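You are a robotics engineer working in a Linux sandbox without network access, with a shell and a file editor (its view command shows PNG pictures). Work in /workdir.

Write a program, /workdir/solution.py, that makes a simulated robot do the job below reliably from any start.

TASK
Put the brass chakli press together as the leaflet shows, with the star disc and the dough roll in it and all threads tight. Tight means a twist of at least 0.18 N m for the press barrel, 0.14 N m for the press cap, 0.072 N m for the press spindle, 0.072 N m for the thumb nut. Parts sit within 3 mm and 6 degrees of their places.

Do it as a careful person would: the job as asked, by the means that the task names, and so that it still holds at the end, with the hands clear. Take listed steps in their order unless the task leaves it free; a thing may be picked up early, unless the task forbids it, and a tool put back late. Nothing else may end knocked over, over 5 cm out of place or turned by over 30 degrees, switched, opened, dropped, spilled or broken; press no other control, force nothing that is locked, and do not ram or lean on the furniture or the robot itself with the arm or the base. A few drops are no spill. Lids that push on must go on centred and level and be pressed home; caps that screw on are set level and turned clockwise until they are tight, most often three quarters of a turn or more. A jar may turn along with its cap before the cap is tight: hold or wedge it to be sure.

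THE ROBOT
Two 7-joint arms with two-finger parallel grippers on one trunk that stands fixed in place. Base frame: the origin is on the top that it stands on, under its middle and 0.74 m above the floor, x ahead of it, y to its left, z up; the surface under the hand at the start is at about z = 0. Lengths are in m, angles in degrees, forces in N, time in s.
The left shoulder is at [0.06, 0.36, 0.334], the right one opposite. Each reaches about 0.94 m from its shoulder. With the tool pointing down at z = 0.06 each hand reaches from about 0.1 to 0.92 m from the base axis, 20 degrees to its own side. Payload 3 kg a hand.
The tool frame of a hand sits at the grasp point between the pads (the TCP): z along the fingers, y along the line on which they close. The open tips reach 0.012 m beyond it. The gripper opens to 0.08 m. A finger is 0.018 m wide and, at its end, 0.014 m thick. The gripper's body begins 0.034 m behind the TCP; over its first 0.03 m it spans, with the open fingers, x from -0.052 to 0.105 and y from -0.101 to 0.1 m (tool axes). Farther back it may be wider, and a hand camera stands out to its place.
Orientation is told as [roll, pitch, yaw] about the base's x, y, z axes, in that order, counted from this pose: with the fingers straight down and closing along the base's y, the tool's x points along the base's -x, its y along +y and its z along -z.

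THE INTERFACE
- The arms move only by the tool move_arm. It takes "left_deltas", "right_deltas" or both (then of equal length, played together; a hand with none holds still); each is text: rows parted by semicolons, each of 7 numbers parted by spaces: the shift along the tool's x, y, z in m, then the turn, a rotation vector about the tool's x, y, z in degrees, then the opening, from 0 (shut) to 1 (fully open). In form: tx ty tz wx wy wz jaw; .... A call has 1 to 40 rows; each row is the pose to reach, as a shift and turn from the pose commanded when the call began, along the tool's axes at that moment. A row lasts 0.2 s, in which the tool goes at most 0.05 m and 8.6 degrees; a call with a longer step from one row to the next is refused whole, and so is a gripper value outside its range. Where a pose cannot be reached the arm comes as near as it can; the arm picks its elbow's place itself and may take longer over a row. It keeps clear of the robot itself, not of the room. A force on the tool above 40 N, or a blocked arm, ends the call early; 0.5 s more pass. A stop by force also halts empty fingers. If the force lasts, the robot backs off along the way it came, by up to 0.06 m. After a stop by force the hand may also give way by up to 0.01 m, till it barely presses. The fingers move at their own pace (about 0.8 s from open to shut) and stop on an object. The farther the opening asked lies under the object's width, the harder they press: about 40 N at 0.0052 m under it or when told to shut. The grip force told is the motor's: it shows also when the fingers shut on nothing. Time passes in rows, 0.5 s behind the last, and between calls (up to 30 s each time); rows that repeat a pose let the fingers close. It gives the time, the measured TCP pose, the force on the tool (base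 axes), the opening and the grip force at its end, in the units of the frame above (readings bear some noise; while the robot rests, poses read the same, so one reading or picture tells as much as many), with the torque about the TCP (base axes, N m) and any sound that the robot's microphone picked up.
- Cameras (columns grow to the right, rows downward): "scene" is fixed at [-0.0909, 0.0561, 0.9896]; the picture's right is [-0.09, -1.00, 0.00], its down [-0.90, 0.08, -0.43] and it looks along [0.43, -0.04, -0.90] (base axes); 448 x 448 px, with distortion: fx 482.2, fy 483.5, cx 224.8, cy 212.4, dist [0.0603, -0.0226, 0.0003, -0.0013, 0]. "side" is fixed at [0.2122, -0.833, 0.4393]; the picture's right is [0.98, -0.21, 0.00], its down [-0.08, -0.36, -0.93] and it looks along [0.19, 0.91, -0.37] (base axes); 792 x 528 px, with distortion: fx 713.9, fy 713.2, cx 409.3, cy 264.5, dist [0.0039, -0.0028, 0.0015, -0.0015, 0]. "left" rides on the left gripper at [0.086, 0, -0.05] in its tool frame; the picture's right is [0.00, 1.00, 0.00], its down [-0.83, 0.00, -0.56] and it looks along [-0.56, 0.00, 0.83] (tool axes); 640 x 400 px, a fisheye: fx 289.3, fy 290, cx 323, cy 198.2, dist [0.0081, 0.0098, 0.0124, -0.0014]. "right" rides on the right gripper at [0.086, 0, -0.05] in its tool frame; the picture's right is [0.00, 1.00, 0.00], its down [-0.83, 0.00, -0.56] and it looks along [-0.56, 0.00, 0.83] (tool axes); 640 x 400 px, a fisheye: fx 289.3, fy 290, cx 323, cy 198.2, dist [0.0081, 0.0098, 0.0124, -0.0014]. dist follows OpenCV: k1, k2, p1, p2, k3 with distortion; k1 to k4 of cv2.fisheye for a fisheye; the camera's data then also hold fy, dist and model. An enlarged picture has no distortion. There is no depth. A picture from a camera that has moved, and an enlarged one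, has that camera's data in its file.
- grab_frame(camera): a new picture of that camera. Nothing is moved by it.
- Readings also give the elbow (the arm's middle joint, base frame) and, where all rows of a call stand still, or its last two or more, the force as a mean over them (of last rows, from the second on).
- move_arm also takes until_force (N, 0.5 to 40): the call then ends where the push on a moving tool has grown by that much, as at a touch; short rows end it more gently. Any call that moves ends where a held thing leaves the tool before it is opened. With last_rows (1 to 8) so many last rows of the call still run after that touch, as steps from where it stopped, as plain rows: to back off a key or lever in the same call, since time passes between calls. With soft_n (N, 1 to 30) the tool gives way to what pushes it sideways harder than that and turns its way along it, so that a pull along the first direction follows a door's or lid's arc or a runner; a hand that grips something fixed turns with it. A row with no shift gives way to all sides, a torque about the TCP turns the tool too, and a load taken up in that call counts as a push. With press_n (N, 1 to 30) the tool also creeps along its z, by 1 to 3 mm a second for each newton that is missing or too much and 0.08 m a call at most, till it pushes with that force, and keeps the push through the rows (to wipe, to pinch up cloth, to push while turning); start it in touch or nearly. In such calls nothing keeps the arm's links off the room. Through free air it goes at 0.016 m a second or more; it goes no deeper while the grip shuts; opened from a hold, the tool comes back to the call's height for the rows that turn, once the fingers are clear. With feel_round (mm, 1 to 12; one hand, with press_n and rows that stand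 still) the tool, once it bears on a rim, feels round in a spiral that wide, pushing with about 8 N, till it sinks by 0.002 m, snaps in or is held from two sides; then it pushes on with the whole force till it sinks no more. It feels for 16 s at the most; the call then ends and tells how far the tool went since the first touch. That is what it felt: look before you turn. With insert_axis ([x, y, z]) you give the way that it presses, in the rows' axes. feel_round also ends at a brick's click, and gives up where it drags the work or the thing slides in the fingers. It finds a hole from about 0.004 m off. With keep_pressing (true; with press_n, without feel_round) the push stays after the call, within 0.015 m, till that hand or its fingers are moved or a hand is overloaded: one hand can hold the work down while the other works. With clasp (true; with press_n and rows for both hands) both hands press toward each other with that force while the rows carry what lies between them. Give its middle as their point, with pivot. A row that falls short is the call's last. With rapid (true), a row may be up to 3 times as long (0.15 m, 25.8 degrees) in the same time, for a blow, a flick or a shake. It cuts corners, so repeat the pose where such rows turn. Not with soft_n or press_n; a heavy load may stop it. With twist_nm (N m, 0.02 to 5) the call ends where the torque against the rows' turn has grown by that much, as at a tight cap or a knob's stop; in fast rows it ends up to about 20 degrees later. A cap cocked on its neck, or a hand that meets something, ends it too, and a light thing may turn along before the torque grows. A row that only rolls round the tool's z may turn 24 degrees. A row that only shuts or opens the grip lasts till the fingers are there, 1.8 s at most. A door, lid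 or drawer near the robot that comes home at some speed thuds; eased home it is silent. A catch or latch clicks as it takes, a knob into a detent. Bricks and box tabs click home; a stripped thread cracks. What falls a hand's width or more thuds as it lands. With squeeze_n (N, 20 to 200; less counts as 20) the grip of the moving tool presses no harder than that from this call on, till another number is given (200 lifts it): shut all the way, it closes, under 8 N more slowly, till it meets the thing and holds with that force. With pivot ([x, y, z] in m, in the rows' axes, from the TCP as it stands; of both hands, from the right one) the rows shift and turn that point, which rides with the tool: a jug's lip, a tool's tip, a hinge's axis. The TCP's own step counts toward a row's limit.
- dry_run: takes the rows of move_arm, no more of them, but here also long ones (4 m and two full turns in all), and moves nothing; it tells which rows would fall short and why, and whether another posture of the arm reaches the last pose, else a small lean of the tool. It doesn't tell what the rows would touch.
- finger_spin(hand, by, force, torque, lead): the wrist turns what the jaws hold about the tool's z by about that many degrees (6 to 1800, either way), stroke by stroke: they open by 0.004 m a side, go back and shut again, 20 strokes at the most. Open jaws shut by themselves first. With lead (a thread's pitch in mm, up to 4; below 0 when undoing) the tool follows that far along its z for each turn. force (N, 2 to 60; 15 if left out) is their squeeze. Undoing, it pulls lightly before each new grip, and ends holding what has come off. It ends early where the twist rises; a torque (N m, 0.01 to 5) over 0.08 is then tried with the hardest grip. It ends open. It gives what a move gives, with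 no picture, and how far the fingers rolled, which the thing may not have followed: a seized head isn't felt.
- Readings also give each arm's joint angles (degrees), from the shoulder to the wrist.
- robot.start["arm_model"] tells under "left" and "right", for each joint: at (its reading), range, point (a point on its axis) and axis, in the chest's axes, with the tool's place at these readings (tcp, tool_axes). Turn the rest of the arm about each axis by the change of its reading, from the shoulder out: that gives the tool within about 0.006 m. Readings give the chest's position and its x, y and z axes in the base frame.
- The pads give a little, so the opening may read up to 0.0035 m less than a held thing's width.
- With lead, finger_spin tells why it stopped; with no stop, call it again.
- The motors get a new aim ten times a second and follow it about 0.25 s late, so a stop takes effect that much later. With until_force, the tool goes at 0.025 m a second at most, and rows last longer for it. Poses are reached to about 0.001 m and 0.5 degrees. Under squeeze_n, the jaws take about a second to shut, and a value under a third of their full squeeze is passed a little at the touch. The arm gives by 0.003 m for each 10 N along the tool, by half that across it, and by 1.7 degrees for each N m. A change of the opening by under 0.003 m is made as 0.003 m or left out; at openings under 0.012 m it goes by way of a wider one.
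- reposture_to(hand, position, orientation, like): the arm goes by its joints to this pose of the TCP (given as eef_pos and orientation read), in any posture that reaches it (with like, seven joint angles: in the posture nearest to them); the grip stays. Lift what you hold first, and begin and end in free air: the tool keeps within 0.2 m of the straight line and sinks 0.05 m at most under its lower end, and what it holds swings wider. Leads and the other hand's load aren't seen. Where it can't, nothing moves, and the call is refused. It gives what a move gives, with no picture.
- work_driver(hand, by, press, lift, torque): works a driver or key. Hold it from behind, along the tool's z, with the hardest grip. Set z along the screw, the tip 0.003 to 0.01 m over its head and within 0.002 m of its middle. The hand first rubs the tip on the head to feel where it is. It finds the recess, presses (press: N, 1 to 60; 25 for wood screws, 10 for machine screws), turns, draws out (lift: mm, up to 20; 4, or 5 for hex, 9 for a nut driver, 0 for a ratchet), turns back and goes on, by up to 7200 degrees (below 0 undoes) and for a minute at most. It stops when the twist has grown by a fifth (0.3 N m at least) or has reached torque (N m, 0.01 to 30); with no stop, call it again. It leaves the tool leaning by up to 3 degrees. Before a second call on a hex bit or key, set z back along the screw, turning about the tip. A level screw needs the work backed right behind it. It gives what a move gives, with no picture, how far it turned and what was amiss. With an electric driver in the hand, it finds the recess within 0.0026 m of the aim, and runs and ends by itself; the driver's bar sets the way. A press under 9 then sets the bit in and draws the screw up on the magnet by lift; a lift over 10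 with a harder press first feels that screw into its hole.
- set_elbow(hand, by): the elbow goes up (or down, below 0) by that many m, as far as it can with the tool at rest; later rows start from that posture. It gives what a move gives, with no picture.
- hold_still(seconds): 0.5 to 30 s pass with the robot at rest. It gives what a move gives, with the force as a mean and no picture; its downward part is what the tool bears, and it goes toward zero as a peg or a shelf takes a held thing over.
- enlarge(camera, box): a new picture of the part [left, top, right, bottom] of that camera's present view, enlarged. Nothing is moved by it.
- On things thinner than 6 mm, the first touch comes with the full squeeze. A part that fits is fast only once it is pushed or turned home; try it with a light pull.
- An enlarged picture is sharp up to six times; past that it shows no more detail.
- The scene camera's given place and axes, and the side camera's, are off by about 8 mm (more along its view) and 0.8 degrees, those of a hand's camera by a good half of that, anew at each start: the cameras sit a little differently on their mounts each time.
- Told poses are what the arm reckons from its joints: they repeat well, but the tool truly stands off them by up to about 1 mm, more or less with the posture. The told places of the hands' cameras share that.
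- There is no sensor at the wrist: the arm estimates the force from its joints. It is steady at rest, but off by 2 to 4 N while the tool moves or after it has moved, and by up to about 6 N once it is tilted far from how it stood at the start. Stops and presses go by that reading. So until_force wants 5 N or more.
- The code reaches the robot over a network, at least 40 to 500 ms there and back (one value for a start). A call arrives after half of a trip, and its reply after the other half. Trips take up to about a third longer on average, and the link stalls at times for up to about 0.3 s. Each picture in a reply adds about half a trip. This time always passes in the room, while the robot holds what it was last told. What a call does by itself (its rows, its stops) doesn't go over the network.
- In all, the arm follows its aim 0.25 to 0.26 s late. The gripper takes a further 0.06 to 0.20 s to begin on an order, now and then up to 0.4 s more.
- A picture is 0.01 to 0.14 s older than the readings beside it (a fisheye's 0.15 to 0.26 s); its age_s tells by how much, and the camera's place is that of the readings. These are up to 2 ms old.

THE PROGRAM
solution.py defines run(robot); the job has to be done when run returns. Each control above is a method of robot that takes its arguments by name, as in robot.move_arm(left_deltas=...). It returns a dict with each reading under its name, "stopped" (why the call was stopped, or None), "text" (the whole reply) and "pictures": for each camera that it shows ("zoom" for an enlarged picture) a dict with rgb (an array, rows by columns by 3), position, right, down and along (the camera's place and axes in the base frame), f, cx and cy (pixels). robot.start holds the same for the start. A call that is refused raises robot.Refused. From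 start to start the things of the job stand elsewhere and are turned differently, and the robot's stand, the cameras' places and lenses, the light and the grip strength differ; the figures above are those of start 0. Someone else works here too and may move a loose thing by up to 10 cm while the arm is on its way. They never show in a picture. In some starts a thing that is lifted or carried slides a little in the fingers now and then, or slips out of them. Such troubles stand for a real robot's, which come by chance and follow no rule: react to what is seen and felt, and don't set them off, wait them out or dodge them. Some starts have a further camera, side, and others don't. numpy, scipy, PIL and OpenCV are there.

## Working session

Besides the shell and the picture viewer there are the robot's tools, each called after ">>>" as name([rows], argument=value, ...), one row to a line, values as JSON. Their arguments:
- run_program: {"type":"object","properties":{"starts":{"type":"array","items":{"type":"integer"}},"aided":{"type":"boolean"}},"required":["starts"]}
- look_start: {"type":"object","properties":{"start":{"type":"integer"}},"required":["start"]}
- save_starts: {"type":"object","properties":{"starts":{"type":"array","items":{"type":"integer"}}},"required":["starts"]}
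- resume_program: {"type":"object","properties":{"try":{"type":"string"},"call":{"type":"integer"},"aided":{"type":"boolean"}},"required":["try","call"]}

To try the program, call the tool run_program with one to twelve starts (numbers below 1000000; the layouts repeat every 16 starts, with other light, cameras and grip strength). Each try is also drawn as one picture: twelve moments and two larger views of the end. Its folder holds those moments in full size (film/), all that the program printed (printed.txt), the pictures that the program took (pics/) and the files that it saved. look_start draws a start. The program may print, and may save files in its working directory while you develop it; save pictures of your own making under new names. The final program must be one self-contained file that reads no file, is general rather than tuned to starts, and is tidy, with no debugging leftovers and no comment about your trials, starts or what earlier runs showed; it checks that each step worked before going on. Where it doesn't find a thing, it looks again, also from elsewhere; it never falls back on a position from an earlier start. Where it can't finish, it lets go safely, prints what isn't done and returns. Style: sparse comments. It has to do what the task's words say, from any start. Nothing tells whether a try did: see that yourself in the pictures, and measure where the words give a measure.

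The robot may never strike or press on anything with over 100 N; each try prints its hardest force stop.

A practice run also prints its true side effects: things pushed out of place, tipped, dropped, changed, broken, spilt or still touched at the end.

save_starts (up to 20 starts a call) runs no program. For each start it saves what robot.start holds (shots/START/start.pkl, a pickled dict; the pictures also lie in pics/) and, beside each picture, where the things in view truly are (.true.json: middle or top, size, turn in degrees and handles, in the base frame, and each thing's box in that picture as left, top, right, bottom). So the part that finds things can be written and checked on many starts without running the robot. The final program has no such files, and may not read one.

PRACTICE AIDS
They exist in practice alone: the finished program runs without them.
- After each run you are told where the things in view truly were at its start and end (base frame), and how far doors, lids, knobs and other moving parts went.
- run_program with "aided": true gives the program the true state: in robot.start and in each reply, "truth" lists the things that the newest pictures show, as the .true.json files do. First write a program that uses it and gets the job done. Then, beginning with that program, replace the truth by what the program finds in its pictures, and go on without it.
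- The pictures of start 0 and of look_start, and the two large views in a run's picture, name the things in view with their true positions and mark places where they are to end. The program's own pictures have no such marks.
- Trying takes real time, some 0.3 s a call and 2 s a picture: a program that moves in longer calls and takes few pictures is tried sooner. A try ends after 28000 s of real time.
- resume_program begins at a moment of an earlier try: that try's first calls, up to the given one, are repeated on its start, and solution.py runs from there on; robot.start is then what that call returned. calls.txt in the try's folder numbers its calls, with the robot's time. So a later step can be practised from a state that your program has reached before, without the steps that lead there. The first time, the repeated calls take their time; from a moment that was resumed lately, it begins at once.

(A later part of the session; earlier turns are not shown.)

```bash
cd /workdir; ls; wc -l src/*.py; cat src/j_build.py
```

```text
__pycache__
dev
pics
runs
shots
solution.py
src
start0
   100 src/a_geom.py
   107 src/b_arm.py
   215 src/c_hand.py
   136 src/d_shapes.py
   302 src/e_vision.py
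   186 src/f_find.py
   211 src/g_motion.py
   257 src/h_grips.py
   321 src/i_job.py
   463 src/j_build.py
  2298 total


# ---------------------------------------------------------------- building the press

@dataclass
class Step:
    """One picture of the leaflet.

    seat and entry are the heights of the part's foot over the ring's, at home and where it first bears;
    a part with no entry falls into place. push presses a thread while it runs, and hard_push, if it has one,
    while it is tightened on the table; on a smooth part the fingers bear only a share of their squeeze as a push.
    """
    shape: Shape
    seat: float
    entry: float = 0.0
    pitch: float = 0.0
    push: float = 0.0
    hard_push: float = 0.0
    share: float = np.inf


STEPS = (
    Step(DISC, 3 * MM),
    Step(BARREL, 5 * MM, 9 * MM, 2 * MM, 13),
    Step(DOUGH, 5 * MM),
    Step(PISTON, 54.6 * MM),
    Step(CAP, 85 * MM, 89 * MM, 2 * MM, 12),
    Step(SPINDLE, 88 * MM, 108 * MM, 5 * MM, 8, 18),
    Step(CRANK, 170 * MM, 182 * MM),
    Step(NUT, 182.6 * MM, 188.6 * MM, 1 * MM, 6, 15, 0.46),
)
STROKE = 240
NEARLY_HOME = 50
TIPS = 12.7 * MM
WIDE, CLEAR = 0.026, 0.026
RIM, RAISE, LOCKING_TWIST = 0.058, 0.16, 0.55
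FROM_THE_SIDE = frame((0, 0, 0), (1, 0, -0.1), -EZ)
ATTEMPTS = 12
STILL = np.eye(4)


def clockwise(degrees):
    """Rows that wait for a push to build up and then roll the tool."""
    return [STILL] * 2 + [turn(EZ, a) for a in np.linspace(0, degrees, int(np.ceil(degrees / 20)) + 1)[1:]]


class Builder(Porter):
    """Puts the parts together."""

    def axis(self, height=0.0):
        return self.room.press[0].where[:3, 3] + (0, 0, height)

    def foot(self, thing):
        return thing.where[2, 3] - self.axis()[2]

    def holding(self, hand, height, yaw):
        """The tool pose that holds the load upright on the axis of the press."""
        local = inverse(hand.load.where)
        return pose(self.axis(height)) @ turn(EZ, yaw - heading(local @ pose(axes=TOOL_DOWN))) @ local

    def lower(self, hand, height, force=6.0):
        return hand.creep(self.holding(hand, height, hand.yaw), force)

    def work_points(self, hand):
        press = self.press_top()
        return np.vstack([press.points[press.points[:, 2] > press.top - 0.04], hand.held.points])[::5]

    def aim(self, hand):
        """Brings the load over the press and measures both."""
        load = hand.load
        depth = load.points[:, 2].max() - LENS[2, 3]
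        radius = norm(load.shape.points[:, :2][load.shape.points[:, 2] < 0.02]).max() if load.shape.turned else 0.012
        rise = np.clip(depth * ((LENS[0, 3] + 0.033) / (LENS[0, 3] - radius) - 1), 0.04, 0.11)
        height = self.press_top().shape.height + rise
        postures = self.room.circle(hand, [self.holding(hand, height, yaw) for yaw in range(0, 360, 20)], 120)
        if postures is None:
            raise Trouble(f"the {hand.name} hand cannot get over the press")
        views = self.views_from(hand, postures, lambda: self.work_points(hand), 0.012)
        self.measure_load(hand, views)
        self.locate_press(views)

    def wind_for(self, hand, low, windings):
        """Rolls the wrist to the first of some windings at which the hand has room at a low pose."""
        tools = [low @ turn(EZ, winding - hand.winding) for winding in windings]
        near = self.room.tool_clearance(tools, hand.opening + 0.012, skip=[t.shape for t in self.room.press])
        if near.max() < 0.002:
            raise Trouble("there is no room for the hand over the press")
        self.room.travel(hand, hand.wound(windings[np.argmax(np.minimum(near, 0.01))]))

    def stands_still(self, view):
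        press = self.press_top()
        seen = fit(press, [view], FINE, (0.002, 0.05))
        return seen.quality > 0.25 and norm(seen.middle - press.middle) < 0.003

    def come_down(self, hand, step):
        """Lowers the load to just over the press, and looks whether both are still as they were."""
        press = self.press_top()
        windings = [-115] if step.entry else sorted(range(-120, 121, 15), key=lambda w: abs(w - hand.winding))
        height = press.shape.height + 5 * MM
        self.wind_for(hand, self.holding(hand, step.entry or height, hand.yaw), windings)
        if self.lower(hand, height + 3 * MM, 8.0):
            raise Trouble(f"the {step.shape.name} met something over the press")
        hand.rest()
        view = self.room.look(hand, np.vstack([press.points[::5], hand.held.points[::5]]), 0.008)
        if not self.stands_still(view):
            raise Trouble("the press is not where it was")
        self.measure_load(hand, [view], 0.12)
        self.lower(hand, height - 2 * MM)

    def drop_in(self, hand, step):
        """Lets the part go with the fingertips just over the rim."""
        height = self.press_top().shape.height + TIPS + 1 * MM - hand.load.where[2, 3]
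        if self.lower(hand, height, 5.0):
            if self.foot(hand.held) > height + 4 * MM:
                raise Trouble(f"the {step.shape.name} does not go in")
            hand.step(shift(z=-1.5 * MM))
        hand.release(0.008, CLEAR)

    def set_on(self, hand, step):
        """Sets the part on the start of its thread, feeling round for it if it lands on the rim."""
        limit = step.entry + 2.2 * MM
        self.lower(hand, step.entry - 4 * MM)
        if self.foot(hand.held) > limit:
            hand.rest()
            self.measure_load(hand, [self.room.look(hand, hand.held.points[::5], 0.008)], 0.12)
        if self.foot(hand.held) > limit:
            hand.rows([STILL] * 3, press_n=8, feel_round=3)
        if self.foot(hand.held) > limit:
            raise Trouble(f"the {step.shape.name} does not find its thread")

    def slip_on(self, hand, step):
        """Turns the crank under a light push till it finds the square, then rocks it home."""
        self.lower(hand, step.entry - 5 * MM, 5.0)
        for _ in range(9):
            if self.foot(hand.held) < step.entry - 3 * MM:
                break
            hand.strain([turn(EZ, a) for a in np.arange(0, 21, 2.5)], 5)
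        else:
            raise Trouble("the crank does not find the square")
        for _ in range(5):
            before = self.foot(hand.held)
            hand.strain([turn(EZ, a) for a in (0, -1.5, -3, -4, -3, -1.5, 0, 1, 0, -1, -1)], 9)
            if self.foot(hand.held) > before - 0.4 * MM:
                break
        hand.release(0.012, CLEAR)

    def start_thread(self, hand, step):
        """The first stroke goes round the axis of the press, wherever the part sits in the fingers."""
        axis, tool, hand.load = pose(self.axis()), hand.tool, None
        arc = [inverse(tool) @ axis @ turn(EZ, -a) @ inverse(axis) @ tool for a in range(8, STROKE + 1, 8)]
        hand.strain([STILL] * 2 + arc, step.push)
        hand.release(WIDE, CLEAR)

    def wind_back(self, hand):
        hand.roll(-STROKE / 2 - hand.winding, 22.0)

    def recentre(self, place):
        self.place_press(shift(*place[:2], self.axis()[2]) @ turn(EZ, heading(self.room.press[0].where)))

    @contextlib.contextmanager
    def fresh_hold(self, hand, step, rise):
        """Holds the part for one stroke, so much higher than it is held when it is home.

        The wrist rolls back above the part: a finger that brushed it meanwhile would fling it out.
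        """
        grip = WORKING_GRIPS[step.shape][0]
        self.wind_back(hand)
        low = pointing_down(self.axis(step.seat + rise + grip.where[2, 3]), hand.yaw)
        if hand.move(low, pace=0.005, until_force=10) and hand.tool[2, 3] > low[2, 3] + 5 * MM:
            raise Trouble(f"the hand met something on its way to the {step.shape.name}")
        hand.grasp(grip.width)
        yield
        self.recentre(hand.tool[:3, 3])
        hand.release(WIDE, CLEAR)

    def feel_twist(self, hand, push):
        """One stroke in short steps, cut short by a slide or a jolt; gives the twists that the wrist feels."""
        twists, lowest = [], hand.tool[2, 3] - 4 * MM
        with contextlib.suppress(Trouble):
            if push:
                hand.strain([STILL] * 2, 0.55 * push)
            while len(twists) < STROKE // 30 and hand.tool[2, 3] > lowest:
                hand.strain(clockwise(30), push) if push else hand.roll(30, 15.0)
                twists.append(-hand.roll_torque)
        return twists

    def tighten(self, hand, step):
        """Turns on under a hard push till the wrist feels clearly more than its own friction.

        The push holds the ring on the table. Once the thread is home the whole press slips round,
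        at a twist over the one asked for and too small to strip anything.
        """
        self.wind_back(hand)
        hand.idle_twists += self.feel_twist(hand, 0)
        twists = []
        for _ in range(10):
            with self.fresh_hold(hand, step, 0.0):
                push = float(np.clip(step.share * hand.read("grip_force"), step.push, step.hard_push))
                twists += self.feel_twist(hand, push)
            if len(twists) >= 16 and np.mean(twists[-16:]) > np.mean(hand.idle_twists) + 0.0035 * push:
                return
        raise Trouble(f"the {step.shape.name} does not get tight")

    def screw(self, hand, step, left):
        """Screws home a part that stands on its thread with about so many degrees left."""
        while left > NEARLY_HOME + 20:
            degrees = min(STROKE, left - NEARLY_HOME)
            with self.fresh_hold(hand, step, step.pitch * left / 360):
                hand.strain(clockwise(degrees), step.push)
            left -= degrees
        if step.shape is SPINDLE:
            # It has to meet the piston without a push, or it sinks into the dough and lifts the cap.
            with self.fresh_hold(hand, step, step.pitch * left / 360):
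                hand.roll(STROKE / 2)
                hand.strain(clockwise(STROKE / 2), 2)
        if step.hard_push:
            return self.tighten(hand, step)
        with self.fresh_hold(hand, step, 0.0):
            hand.strain(clockwise(STROKE), step.push)

    def ways_to_ring(self, helper, beside):
        """Two postures by which a hand comes to the raised ring from the side, with its camera below."""
        tools = np.array([pose(self.axis(5 * MM)) @ turn(EZ, yaw) @ FROM_THE_SIDE for yaw in range(0, 360, 10)])
        paths = np.stack([tools @ shift(z=-0.08), tools], axis=1)
        near = self.room.tool_clearance(paths.reshape(-1, 4, 4), FULL_GAP).reshape(-1, 2).min(axis=1)
        postures, costs = self.room.postures(helper, paths, beside=beside)
        costs = np.where(near > 0.003, costs + self.room.whim(len(costs)), np.inf)
        if not np.isfinite(costs.min()):
            raise Trouble(f"the {helper.name} hand cannot get to the ring")
        return postures[costs.argmin()]

    def stand_down(self, hand, low):
        """Stands the press on the table and lets go of it, anew if it clings to a finger."""
        hand.load = None
        hand.move(pointing_down(low + (0, 0, 0.02), hand.yaw), pace=0.015)
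        if hand.gap < RIM / 2:
            raise Trouble("the press slipped out of the hand")
        for again in range(3):
            hand.creep(pointing_down(low - (0, 0, 1 * MM), hand.yaw))
            if again:
                hand.grasp(RIM)
            hand.release(FULL_GAP, 0.035)
            hand.rest()
            if self.stands_still(self.room.look(hand, self.press_top().points[::5], 0.015)):
                return
        raise Trouble("the press is not where it was")

    @contextlib.contextmanager
    def raised(self, hand):
        """Holds the closed press up by the cap's rim, and stands it on its place again whatever happens."""
        stand, low = self.room.press[0].where.copy(), hand.tool
        try:
            hand.grasp(RIM)
            hand.load = self.press_top().moved(inverse(hand.tool))
            hand.move(shift(z=0.012) @ low, pace=0.006)
            hand.move(shift(z=RAISE) @ low, pace=0.015)
            self.place_press(shift(z=RAISE) @ stand)
            yield
        finally:
            self.place_press(stand)
            if hand.load is not None:
                self.stand_down(hand, low[:3, 3])

    @contextlib.contextmanager
    def ring_held(self, helper):
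        before, at_ring = self.ways_to_ring(helper, helper.other.joints)
        helper.jaws(FULL_GAP)
        try:
            self.room.drive(helper, before)
            helper.repose(at_ring)
            helper.grasp(RIM)
            yield
        finally:
            if norm(helper.tool[:3, 3] - self.axis()) < 0.07:
                helper.jaws(FULL_GAP)
                helper.repose(before)
            self.room.drive(helper, PARKED)

    def wring(self, hand):
        """Turns the cap little by little till both wrists feel a firm twist, or a lasting one as the fingers slip."""
        def twist():
            return -(hand.roll_torque + hand.other.read("wrist_torque")[2]) / 2

        hand.rest()
        idle, felt = twist(), [0.0] * 8
        while hand.winding < STROKE / 2 - 8:
            hand.roll(3, 1.5)
            felt.append(twist() - idle)
            if np.mean(felt[-2:]) > LOCKING_TWIST or np.mean(felt[-8:]) > 0.7 * LOCKING_TWIST:
                return
        raise Trouble("the barrel and the cap are not tight yet")

    def lock(self):
        """Tightens barrel and cap together against the other hand; on the table the ring would slip round first."""
        hand = self.busy
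        if self.room.setbacks:
            self.back_off(hand)
            self.search_press(self.survey(hand) + self.survey(hand.other))
            self.locate_press(self.close_views(hand, self.press_top()))
        hand.jaws(FULL_GAP)
        low = self.axis(self.foot(self.room.press[-1]) + 5 * MM)
        self.wind_for(hand, pointing_down(low, hand.yaw), (-60, -30, -90, -115))
        if hand.creep(pointing_down(low + (0, 0, 0.04), hand.yaw)) or hand.creep(pointing_down(low, hand.yaw)):
            raise Trouble("the hand met something on its way to the cap")
        with self.raised(hand), self.ring_held(hand.other):
            self.wring(hand)

    def centre_disc(self, hand):
        """Nudges a disc that lies on the ring's rim into the ring, from all sides."""
        for windings in ((-105, 75, -90, 90), (-15, 0, 15), (-60, 120), (30, 45)):
            low = pointing_down(self.axis(RING.height + TIPS), hand.yaw)
            hand.jaws(FULL_GAP)
            self.wind_for(hand, low, windings)
            hand.creep(pointing_down(low[:3, 3], hand.yaw), 5.0)
            hand.jaws(0.049)
            hand.jaws(FULL_GAP)
            hand.step(shift(z=-0.08))

    def examine(self, hand, step):
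        """Looks at the press from above; gives the part if it stands square on it, at whatever height."""
        shape, press = step.shape, self.press_top()
        part = Thing(shape, pose(self.axis(step.seat)))
        whole = Thing(stack([(press.shape, 0), (shape, step.seat)]), pose(self.axis()))
        self.room.things.append(part)
        try:
            views = self.close_views(hand, whole, 0.012 if shape.turned else 0.04)
        finally:
            self.room.things.remove(part)
        if shape is DISC:
            star = find_star(views, self.axis())
            return None if star is None else Thing(DISC, pose(star - (0, 0, DISC.height / 2)))
        if shape in (DOUGH, PISTON):
            heights = part.top + np.arange(-12, 12.1, 0.5) * MM
            rim, clarity = rim_height(views, self.axis(press.shape.height), 0.0195 if shape is DOUGH else 0.0065, heights)
            return Thing(shape, shift(z=rim - part.top) @ part.where, clarity) if clarity > 0.22 else None
        starts = [part.moved(shift(z=z)).spun(a) for z in np.arange(0, step.entry - step.seat + 1 * MM, 4 * MM)
                  for a in range(0, 360, 360 if shape.turned else 20)]
        part = best_fit(fit(t, views, CLOSING_IN[2:], (0.003, (0.05, 0.05, 10)), 0.15 * MM) for t in starts)
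        return part if part.quality > 0.35 and norm((part.where[:3, 3] - self.axis())[:2]) < 0.005 else None

    def put_on(self, step):
        """Fetches the part and works it into the press."""
        if self.busy.load is None:
            self.fetch(step.shape)
        hand = self.busy
        self.aim(hand)
        self.come_down(hand, step)
        if step.pitch:
            self.set_on(hand, step)
            self.start_thread(hand, step)
            self.screw(hand, step, 360 * (step.entry - step.seat) / step.pitch - STROKE)
        elif step.entry:
            self.slip_on(hand, step)
        else:
            self.drop_in(hand, step)

    def lift_off(self, hand):
        """Raises the load a little. If the press comes along, the load has caught its thread and is left there."""
        press, low = self.press_top(), hand.tool
        hand.move(shift(z=8 * MM) @ low, pace=0.004)
        hand.rest()
        view = self.room.look(hand, press.points[::5], 0.015)
        stayed, came = (fit(press.moved(shift(z=z)), [view], FINE[2:], (0.001, 1)).quality for z in (0, 7 * MM))
        if came > stayed:
            hand.creep(low)
            hand.load = None

    def back_off(self, hand):
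        """Draws the hand back from whatever it is at; it keeps only what it carries."""
        if hand.load is not None and self.press_top().distance(hand.held.points).min() < 2 * MM:
            self.lift_off(hand)
        back = float(np.clip(0.3 - hand.tool[2, 3], 0.0, 0.06))
        if hand.load is None:
            hand.release(0.012, back)
        else:
            hand.move(shift(z=back) @ hand.tool, pace=0.015)

    def at_home(self, step, part):
        leeway = 6 if step.shape is DOUGH else 1.3 if step.pitch else 2.2
        return part is not None and abs(self.foot(part) - step.seat) < leeway * MM

    def go_on_with(self, step):
        """Looks whether the part is on the press already, and finishes it there if it can."""
        hand = self.busy
        part = self.examine(hand, step)
        if part is not None and step.shape is DISC and not self.at_home(step, part):
            self.centre_disc(hand)
            return True
        if part is not None and step.pitch and self.foot(part) < step.entry + 1.5 * MM:
            grip = WORKING_GRIPS[step.shape][0]
            self.recentre(part.where[:3, 3])
            low = pointing_down(self.axis(self.foot(part) + grip.where[2, 3]), hand.yaw)
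            hand.jaws(grip.width + WIDE)
            self.wind_for(hand, low, [-115])
            if hand.creep(pointing_down(low[:3, 3] + (0, 0, CLEAR), hand.yaw)):
                raise Trouble(f"the hand met something on its way to the {step.shape.name}")
            self.screw(hand, step, 360 * max(0.0, self.foot(part) - step.seat) / step.pitch)
            return True
        if part is not None and step.entry and not self.at_home(step, part):
            self.note(part)
        return self.at_home(step, part)

    def recover(self, step):
        """Finds out afresh where things are; tells whether the part is now thought to be in place."""
        room, hand = self.room, self.busy
        self.back_off(hand)
        if hand.load is not None and hand.pick.rest is None and room.setbacks % 2:
            self.search_press(self.close_views(hand, self.press_top(), 0.12, 0.14))
            return False
        if hand.load is not None:
            self.put_away(hand)
        elif norm(hand.tool[:2, 3] - self.axis()[:2]) < 0.05 and self.go_on_with(step):
            return True
        views = self.survey(hand) + self.survey(hand.other)
        self.search_press(views)
        self.take_stock(views, LOOSE[LOOSE.index(step.shape):])
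        return not any(t.shape is step.shape and t.quality > 0.6 for t in room.things) and self.go_on_with(step)

    def complete(self, step):
        """Does one step of the leaflet, and makes sure of it."""
        if not (self.room.setbacks and self.recover(step)):
            self.put_on(step)
        self.back_off(self.busy)
        part = self.examine(self.busy, step)
        if not self.at_home(step, part):
            raise Trouble(f"the {step.shape.name} is not in its place")
        self.forget(step.shape)
        self.room.press.append(Thing(step.shape, pose(self.axis(step.seat))))
        self.place_press(pose(self.axis()) @ turn(EZ, heading(part.where)))

    def persist(self, act):
        """Tries something again after each setback; tells whether it was done in the end."""
        for self.room.setbacks in range(ATTEMPTS):
            try:
                act()
                return True
            except Trouble as trouble:
                print(f"Setback: {trouble}.")
        return False

    def finish(self):
        """Puts down whatever is still held and takes both hands away."""
        for act in (self.back_off, self.put_away):
            for hand in self.hands:
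                with contextlib.suppress(Trouble):
                    if hand.load is not None or act == self.back_off:
                        act(hand)
        for hand in (self.busy, self.busy.other):
            with contextlib.suppress(Trouble):
                self.room.drive(hand, PARKED)


def run(robot):
    builder = Builder(robot)
    jobs = [("finding the parts", builder.get_to_know)]
    for step in STEPS:
        jobs.append((f"fitting the {step.shape.name}", partial(builder.complete, step)))
        if step.shape is CAP:
            jobs.append(("tightening the barrel and the cap", builder.lock))
    while jobs and builder.persist(jobs[0][1]):
        del jobs[0]
    builder.finish()
    print(f"Not done: {', '.join(name for name, _ in jobs)}." if jobs else "The press is together and its threads are tight.")
```

```bash
cd /workdir; cat src/i_job.py
```

```text
# ---------------------------------------------------------------- knowing the table

LOOSE = (DISC, BARREL, DOUGH, PISTON, CAP, SPINDLE, CRANK, NUT)
SURVEY_EYES = ((0.33, 0.42, 0.44), (0.5, 0.22, 0.44), (0.3, 0.02, 0.44))
ON_TABLE = ((0.02, 0.02, 0.0003), 0.05)
CLOSING_IN = np.r_[COARSE, FINE[3:]]


def spot_ring(views, low, high):
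    """The likeliest place of the empty ring in each view, with a score."""
    found = []
    for view in views:
        plan = Plan([view], low, high, 3 * MM)
        found += plan.peaks([plan.match(RING, np.eye(4), [0.007], "brass", 0.006)], [np.eye(4)], 1, 0.03)
    return found


def variants(thing):
    """Other ways in which a part could lie and look much the same from afar."""
    shape, foot = thing.shape, thing.points[:, 2].min()
    if shape in (NUT, CRANK):
        rests = [(rest, yaw) for rest in shape.rests()
                 for yaw in ([0] if shape.turned and abs(rest[2, 2]) > 0.99 else range(0, 360, 60 if shape.turned else 180))]
        base = shift(*thing.middle[:2], foot) @ turn(EZ, heading(thing.where))
        return [thing] + [Thing(shape, base @ turn(EZ, yaw) @ rest) for rest, yaw in rests]
    return [thing]


def best_fit(fits):
    return max(fits, key=lambda t: t.quality)


class Scout:
    """Finds the things on the table and keeps track of them."""

    def __init__(self, robot):
        readings = dict(robot.start)
        self.hands = [Hand(robot, name, readings) for name in HANDS]
        self.hands[0].other, self.hands[1].other = self.hands[::-1]
        self.room = Room(self.hands)
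        self.busy = self.hands[0]

    def clear_the_view(self):
        for hand in self.hands:
            hand.opening = FULL_GAP
            hand.move(shift(z=max(0.0, 0.38 - hand.tool[2, 3])) @ hand.tool, pace=0.04)
        for hand in sorted(self.hands, key=lambda h: -h.side * h.tool[1, 3]):
            self.room.drive(hand, PARKED)

    def survey(self, hand, wide=None):
        """Views of one side of the table, from other places after each setback."""
        room, views, target = self.room, [], (0.3, hand.side * 0.22, 0)
        for x, y, z in SURVEY_EYES:
            eye = np.array((x, hand.side * y, z)) + 0.04 * room.whim(3) - 0.04 * room.whim(3)
            room.travel(hand, room.vantage(hand, [eye], target))
            hand.rest()
            views.append(hand.look(target, 0.25))
            if wide is not None:
                wide.append(hand.look(target, 1.0))
        return views

    def calibrate(self, hand, far):
        """Learns how the camera sits on the hand from views of the ring."""
        seen = spot_ring(far, (0.1, -0.3), (0.46, 0.36))
        if not seen:
            raise Trouble("the ring is not in sight")
        place, views = max(seen, key=lambda s: s[0])[1][:3, 3], []
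        for offset in ((0.03, hand.side * 0.07, 0.24), (0, 0, 0.125)):
            postures, cost = self.room.postures(hand, [[pointing_down(place + offset, -hand.side * 90)]])
            if not np.isfinite(cost[0]):
                raise Trouble(f"the {hand.name} hand cannot get over the ring")
            for roll in (-90, 0, 90)[::1 if not views else -1]:
                self.room.travel(hand, np.append(postures[0, 0, :6], hand.arm.easy[6] + roll))
                hand.rest()
                views.append(hand.look(place + (0, 0, 0.007), 0.05))
            seen = [where[:3, 3] for score, where in spot_ring(views, place[:2] - 0.06, place[:2] + 0.06) if score > 0.6]
            if len(seen) < len(views):
                raise Trouble("the ring is not where it was")
            place = np.mean(seen, axis=0)
        hand.mount = np.eye(4)
        ring = fit(Thing(RING, pose(place)), views, np.r_[12 * MM, COARSE], ON_TABLE, 0.15 * MM, calibrate=True)
        ring = fit(Thing(RING_FACE, ring.where), views, FINE[2:], ON_TABLE, 0.15 * MM, calibrate=True)
        if ring.quality < 0.55:
            raise Trouble("the views of the ring do not agree")
        return Thing(RING, shift(*ring.where[:2, 3]), ring.quality)

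    def take_stock(self, views, shapes):
        room = self.room
        plan = Plan(views, (0.07, -0.5), (0.56, 0.56), 2.5 * MM)
        plan.explain([room.leaflet, *room.press])
        found, chosen, wanted = [], [], [*shapes, DISC, DISC]
        for sought in (LOOSE[:-2], [CRANK], [NUT], LOOSE):
            for shape in sought:
                if wanted.count(shape) > sum(t.shape is shape and t.quality > 0.6 for t in chosen):
                    found += candidates(plan, shape, room.boards)
            chosen = choose(found, wanted, room.press)
            plan.explain([t for t in chosen if t.quality > 0.6])
            for view in views:
                view.others = [t for t in chosen if t.quality > 0.6]
        discs = sorted((t for t in chosen if t.shape is DISC), key=lambda t: -open_centre(t, views))
        for k, disc in enumerate(discs):
            if k or DISC not in shapes or open_centre(disc, views) < 0.4:
                disc.shape = SPARE
        room.things = [tidy_frame(t) for t in chosen]

    def get_to_know(self):
        room, near, wide = self.room, [], []
        self.clear_the_view()
        for hand in self.hands:
            views = self.survey(hand, wide)
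            learn_colours(hand, views)
            room.press = [self.calibrate(hand, views)]
            near += views
            self.busy = hand
        room.leaflet, room.boards = find_furniture(wide)
        self.take_stock(near, LOOSE)
        for thing in room.things:
            foot = shift(*thing.where[:2, 3], BOARD.height)
            if thing.shape in (DISC, SPARE) and thing.where[2, 3] > 0.017:
                room.stands.append(Thing(PEDESTAL, foot))
            if thing.shape is SPINDLE and lean(thing.where) < 10:
                room.stands.append(Thing(HOLDER, foot))

    def known(self, shape):
        for thing in self.room.things:
            if thing.shape is shape:
                return thing
        raise Trouble(f"the {shape.name} has not been found")

    def forget(self, shape):
        self.room.things = [t for t in self.room.things if t.shape is not shape]

    def note(self, thing):
        self.forget(thing.shape)
        self.room.things.append(tidy_frame(thing))
        return self.room.things[-1]

    def views_from(self, hand, postures, points, margin):
        self.busy, views = hand, []
        for posture in postures:
            self.room.travel(hand, posture)
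            hand.rest()
            views.append(self.room.look(hand, points(), margin))
        return views

    def close_views(self, hand, thing, margin=0.022, height=0.07):
        room = self.room
        poses = [pointing_down((*thing.middle[:2], thing.top + rise), yaw)
                 for rise in (height, height + 0.05) for yaw in range(0, 360, 40)]
        postures = room.circle(hand, poses, 100)
        if postures is None:
            eyes = thing.middle + np.vstack([ring_of(8, 0.1, 0.17), ring_of(8, 0.12, 0.26)])
            first = room.vantage(hand, eyes, thing.middle)
            taken = (hand.arm.forward(first)[0] @ LENS)[:3, 3]
            postures = first, room.vantage(hand, eyes[norm((eyes - taken)[:, :2]) > 0.1], thing.middle)
        return self.views_from(hand, postures, lambda: thing.points[::5], margin)

    def inspect(self, hand, thing):
        """Measures a part from near by, with the hand that is to take it."""
        views = self.close_views(hand, thing)
        if thing.shape is NUT:
            # Its outline is nearly a ball's, so it is fitted only in the ways in which it can rest.
            fits = [judge(fit(t, views, CLOSING_IN, (0.01, (0.05, 0.05, 20))), views) for t in variants(thing)[1:]]
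            best = max(fits, key=lambda t: t.quality + face_edges(t, views))
        else:
            best = best_fit(judge(fit(t, views, CLOSING_IN, (0.01, 20)), views) for t in variants(thing))
        if best.quality < 0.3:
            raise Trouble(f"the {thing.shape.name} is not where it was")
        if best.shape is BARREL and bead_lead(best, views) < 1:
            best = flipped(best)
        if best.shape is not SPINDLE and lean(best.where) < 6:
            flat = judge(fit(level(best), views, FINE[1:], (0.002, (0.02, 0.02, 5))), views)
            best = flat if flat.quality > best.quality - 0.1 else best
        return self.note(best), views

    def press_top(self):
        """What is built so far, as one thing whose origin is the ring's."""
        ring, *rest = self.room.press
        outer = [t for t in self.room.press if t.shape not in (DISC, DOUGH, PISTON)]
        if len(outer) == 1:
            return Thing(FULL_RING if rest else RING, ring.where.copy())
        shape = stack([(t.shape, t.where[2, 3] - ring.where[2, 3]) for t in outer])
        return Thing(shape, pose(ring.where[:3, 3]) @ turn(EZ, heading(rest[-1].where)))

    def place_press(self, where):
        base = self.room.press[0].where[2, 3]
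        for part in self.room.press:
            part.where = where @ shift(z=part.where[2, 3] - base)

    def locate_press(self, views, places=(), wobble=0.15 * MM):
        """Fits the press where it was last seen and at some other places."""
        press, slack = self.press_top(), ((0.01, 0.01, 0.001), (0.05, 0.05, 10))
        fits = [fit(Thing(press.shape, place), views, CLOSING_IN, slack, wobble) for place in (press.where, *places)]
        seen = max(fits, key=lambda t: t.quality + 0.1 * (t is fits[0]))
        if not press.shape.turned:
            seen = best_fit(fit(seen.spun(yaw), views, COARSE[2:5], slack, wobble) for yaw in range(0, 360, 12))
            seen = fit(seen, views, FINE, slack, wobble)
        if seen.quality < 0.3:
            raise Trouble("the press is not where it was")
        base = ground(self.room.boards, seen.where[:3, 3])
        self.place_press(shift(*seen.where[:2, 3], base) @ turn(EZ, heading(seen.where)))
        return seen

    def search_press(self, views):
        press = self.press_top()
        plan = Plan(views, press.where[:2, 3] - 0.16, press.where[:2, 3] + 0.16, 2.5 * MM)
        heights = [z for z in (0.011, 0.03, 0.06, 0.09) if z < press.shape.height]
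        peaks = plan.peaks([plan.match(press.shape, np.eye(4), heights, "brass", 0.006)], [np.eye(4)], 6, 0.03)
        places = [shift(z=ground(self.room.boards, where[:3, 3])) @ where for _, where in peaks
                  if all(norm((t.middle - where[:3, 3])[:2]) > 0.02 for t in self.room.things)]
        self.locate_press(views, places, 0.7 * MM)


# ---------------------------------------------------------------- taking things

LOAD_SLACK = {CRANK: ((0.0007, 0.001, 0.004), (0.7, 1.0, 2.0)), DOUGH: ((0.0005, 0.0005, 0.002), 0.01)}


class Porter(Scout):
    """Picks parts up, and stands those upright that lie otherwise."""

    def plan_pick(self, thing, hands):
        """A working grip if the part stands fit for one, else a plan to move it."""
        hands = {hand: 0.5 * (hand is not self.busy) for hand in hands}
        pick = working_pick(self.room, thing, hands)
        return (thing, pick, None, None) if pick else plan_move(self.room, thing, hands)

    def likely_hand(self, thing):
        if thing.shape is not NUT:
            with contextlib.suppress(Trouble):
                return self.plan_pick(thing, self.hands)[1].hand
        workers = self.room.workers()
        return min(self.hands, key=lambda h: abs(norm((thing.middle - h.arm.shoulder)[:2]) - 0.55) + workers.get(h, 3) / 20)

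    def pick_up(self, thing, pick, views):
        room, hand, shape = self.room, pick.hand, thing.shape
        hand.jaws(pick.opening)
        room.travel(hand, pick.postures[0])
        self.busy = hand
        hand.rest()
        view = room.look(hand, thing.points[::5], 0.012)
        again = fit(thing, [view], FINE, (0.002, 1))
        if again.quality < 0.3 or norm(again.middle - thing.middle) > 0.003:
            raise Trouble(f"the {shape.name} is not where it was")
        tilt = 0.02 if lean(thing.where) < 0.3 else 2
        thing = fit(thing, [view, *views[-2:]], FINE[2:], (0.002, (tilt, tilt, 2)))
        if shape is DISC and pick.grip.back == SKIM:
            hand.creep(thing.where @ pick.grip.where @ shift(z=5 * MM), 5.0)
        elif hand.creep(thing.where @ pick.grip.where):
            raise Trouble(f"the hand met something on its way to the {shape.name}")
        (hand.hug if shape is DOUGH else hand.grasp)(pick.grip.width)
        hand.pick, hand.load = pick, thing.moved(inverse(hand.tool))
        hand.load.where[1, 3] -= apply(hand.load.where, pick.grip.where[:3, 3])[1]
        self.forget(shape)
        hand.move(shift(z=0.012) @ hand.tool, pace=0.006)
        hand.move(shift(z=0.058) @ hand.tool, pace=0.015)

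    def measure_load(self, hand, views, least=0.25):
        """Finds how the load sits in the fingers, in which it may have slid down."""
        load, views = hand.load, [v.from_tool() for v in views]
        swing = 0.7 if hand.pick.rest is None else 5.0
        slack = LOAD_SLACK.get(load.shape, ((0.004, 0.001, 0.004), (0.7, swing, 0.7)))
        squeeze = np.diag([1, hand.gap / hand.pick.grip.width if load.shape is DOUGH else 1, 1, 1])
        down, fits = hand.tool[2, :3] * (-1, 0, -1), []
        for slide in np.array([0, 4, 8, 12]) * MM:
            seen = fit(load.moved(pose(slide * down) @ squeeze), views, np.r_[COARSE[2:4], FINE[1:]], slack, 0.05 * MM)
            fits.append(replace(seen, quality=seen.quality - 8 * slide))
        seen = best_fit(fits)
        if seen.quality >= 0.25:
            hand.load = load.moved(pose(seen.middle - load.middle)) if load.shape is DOUGH else seen
        elif hand.read("grip_force") < 0.4:
            hand.load = None
        if seen.quality < least or hand.load is None:
            raise Trouble(f"the {load.shape.name} is not in the hand as it was")

    def let_down(self, hand, tool):
        hand.creep(shift(z=0.6 * MM) @ tool, 6.0)
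        thing = hand.held
        hand.release(0.014, APPROACH)
        self.note(settled(self.room, thing))

    def set_down(self, hand, place, postures):
        self.room.travel(hand, postures[0])
        hand.rest()
        self.measure_load(hand, [self.room.look(hand, hand.held.points[::5], 0.012)])
        self.let_down(hand, place @ inverse(hand.load.where))

    def put_away(self, hand):
        """Sets the load down on a free spot, or else lowers it where it is."""
        held, pick = hand.held, replace(hand.pick, postures=[hand.joints])
        if pick.rest is None:
            pick.grip = replace(pick.grip, where=inverse(hand.load.where))
            pick.rest = grounded(held.shape, level(held).where)
        for _, place, postures in plan_set_down(self.room, pick, held)[:2]:
            try:
                self.room.travel(hand, postures[0])
            except Trouble:
                if hand.load is None:
                    raise
            else:
                return self.let_down(hand, place @ inverse(hand.load.where))
        self.let_down(hand, shift(z=-airborne(self.room.boards, hand.held)) @ hand.tool)

    def fetch(self, shape):
        """Ends with the part lifted in a working grip."""
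        for _ in range(5):
            hand = self.likely_hand(self.known(shape))
            hand.jaws(FULL_GAP)
            thing, views = self.inspect(hand, self.known(shape))
            thing, pick, place, postures = self.plan_pick(thing, self.hands)
            if pick.hand is not hand:
                pick.hand.jaws(FULL_GAP)
                thing, views = self.inspect(pick.hand, thing)
                thing, pick, place, postures = self.plan_pick(thing, [pick.hand])
            self.pick_up(thing, pick, views)
            if place is None:
                return
            self.set_down(pick.hand, place, postures)
        raise Trouble(f"the {shape.name} will not stand upright")
```

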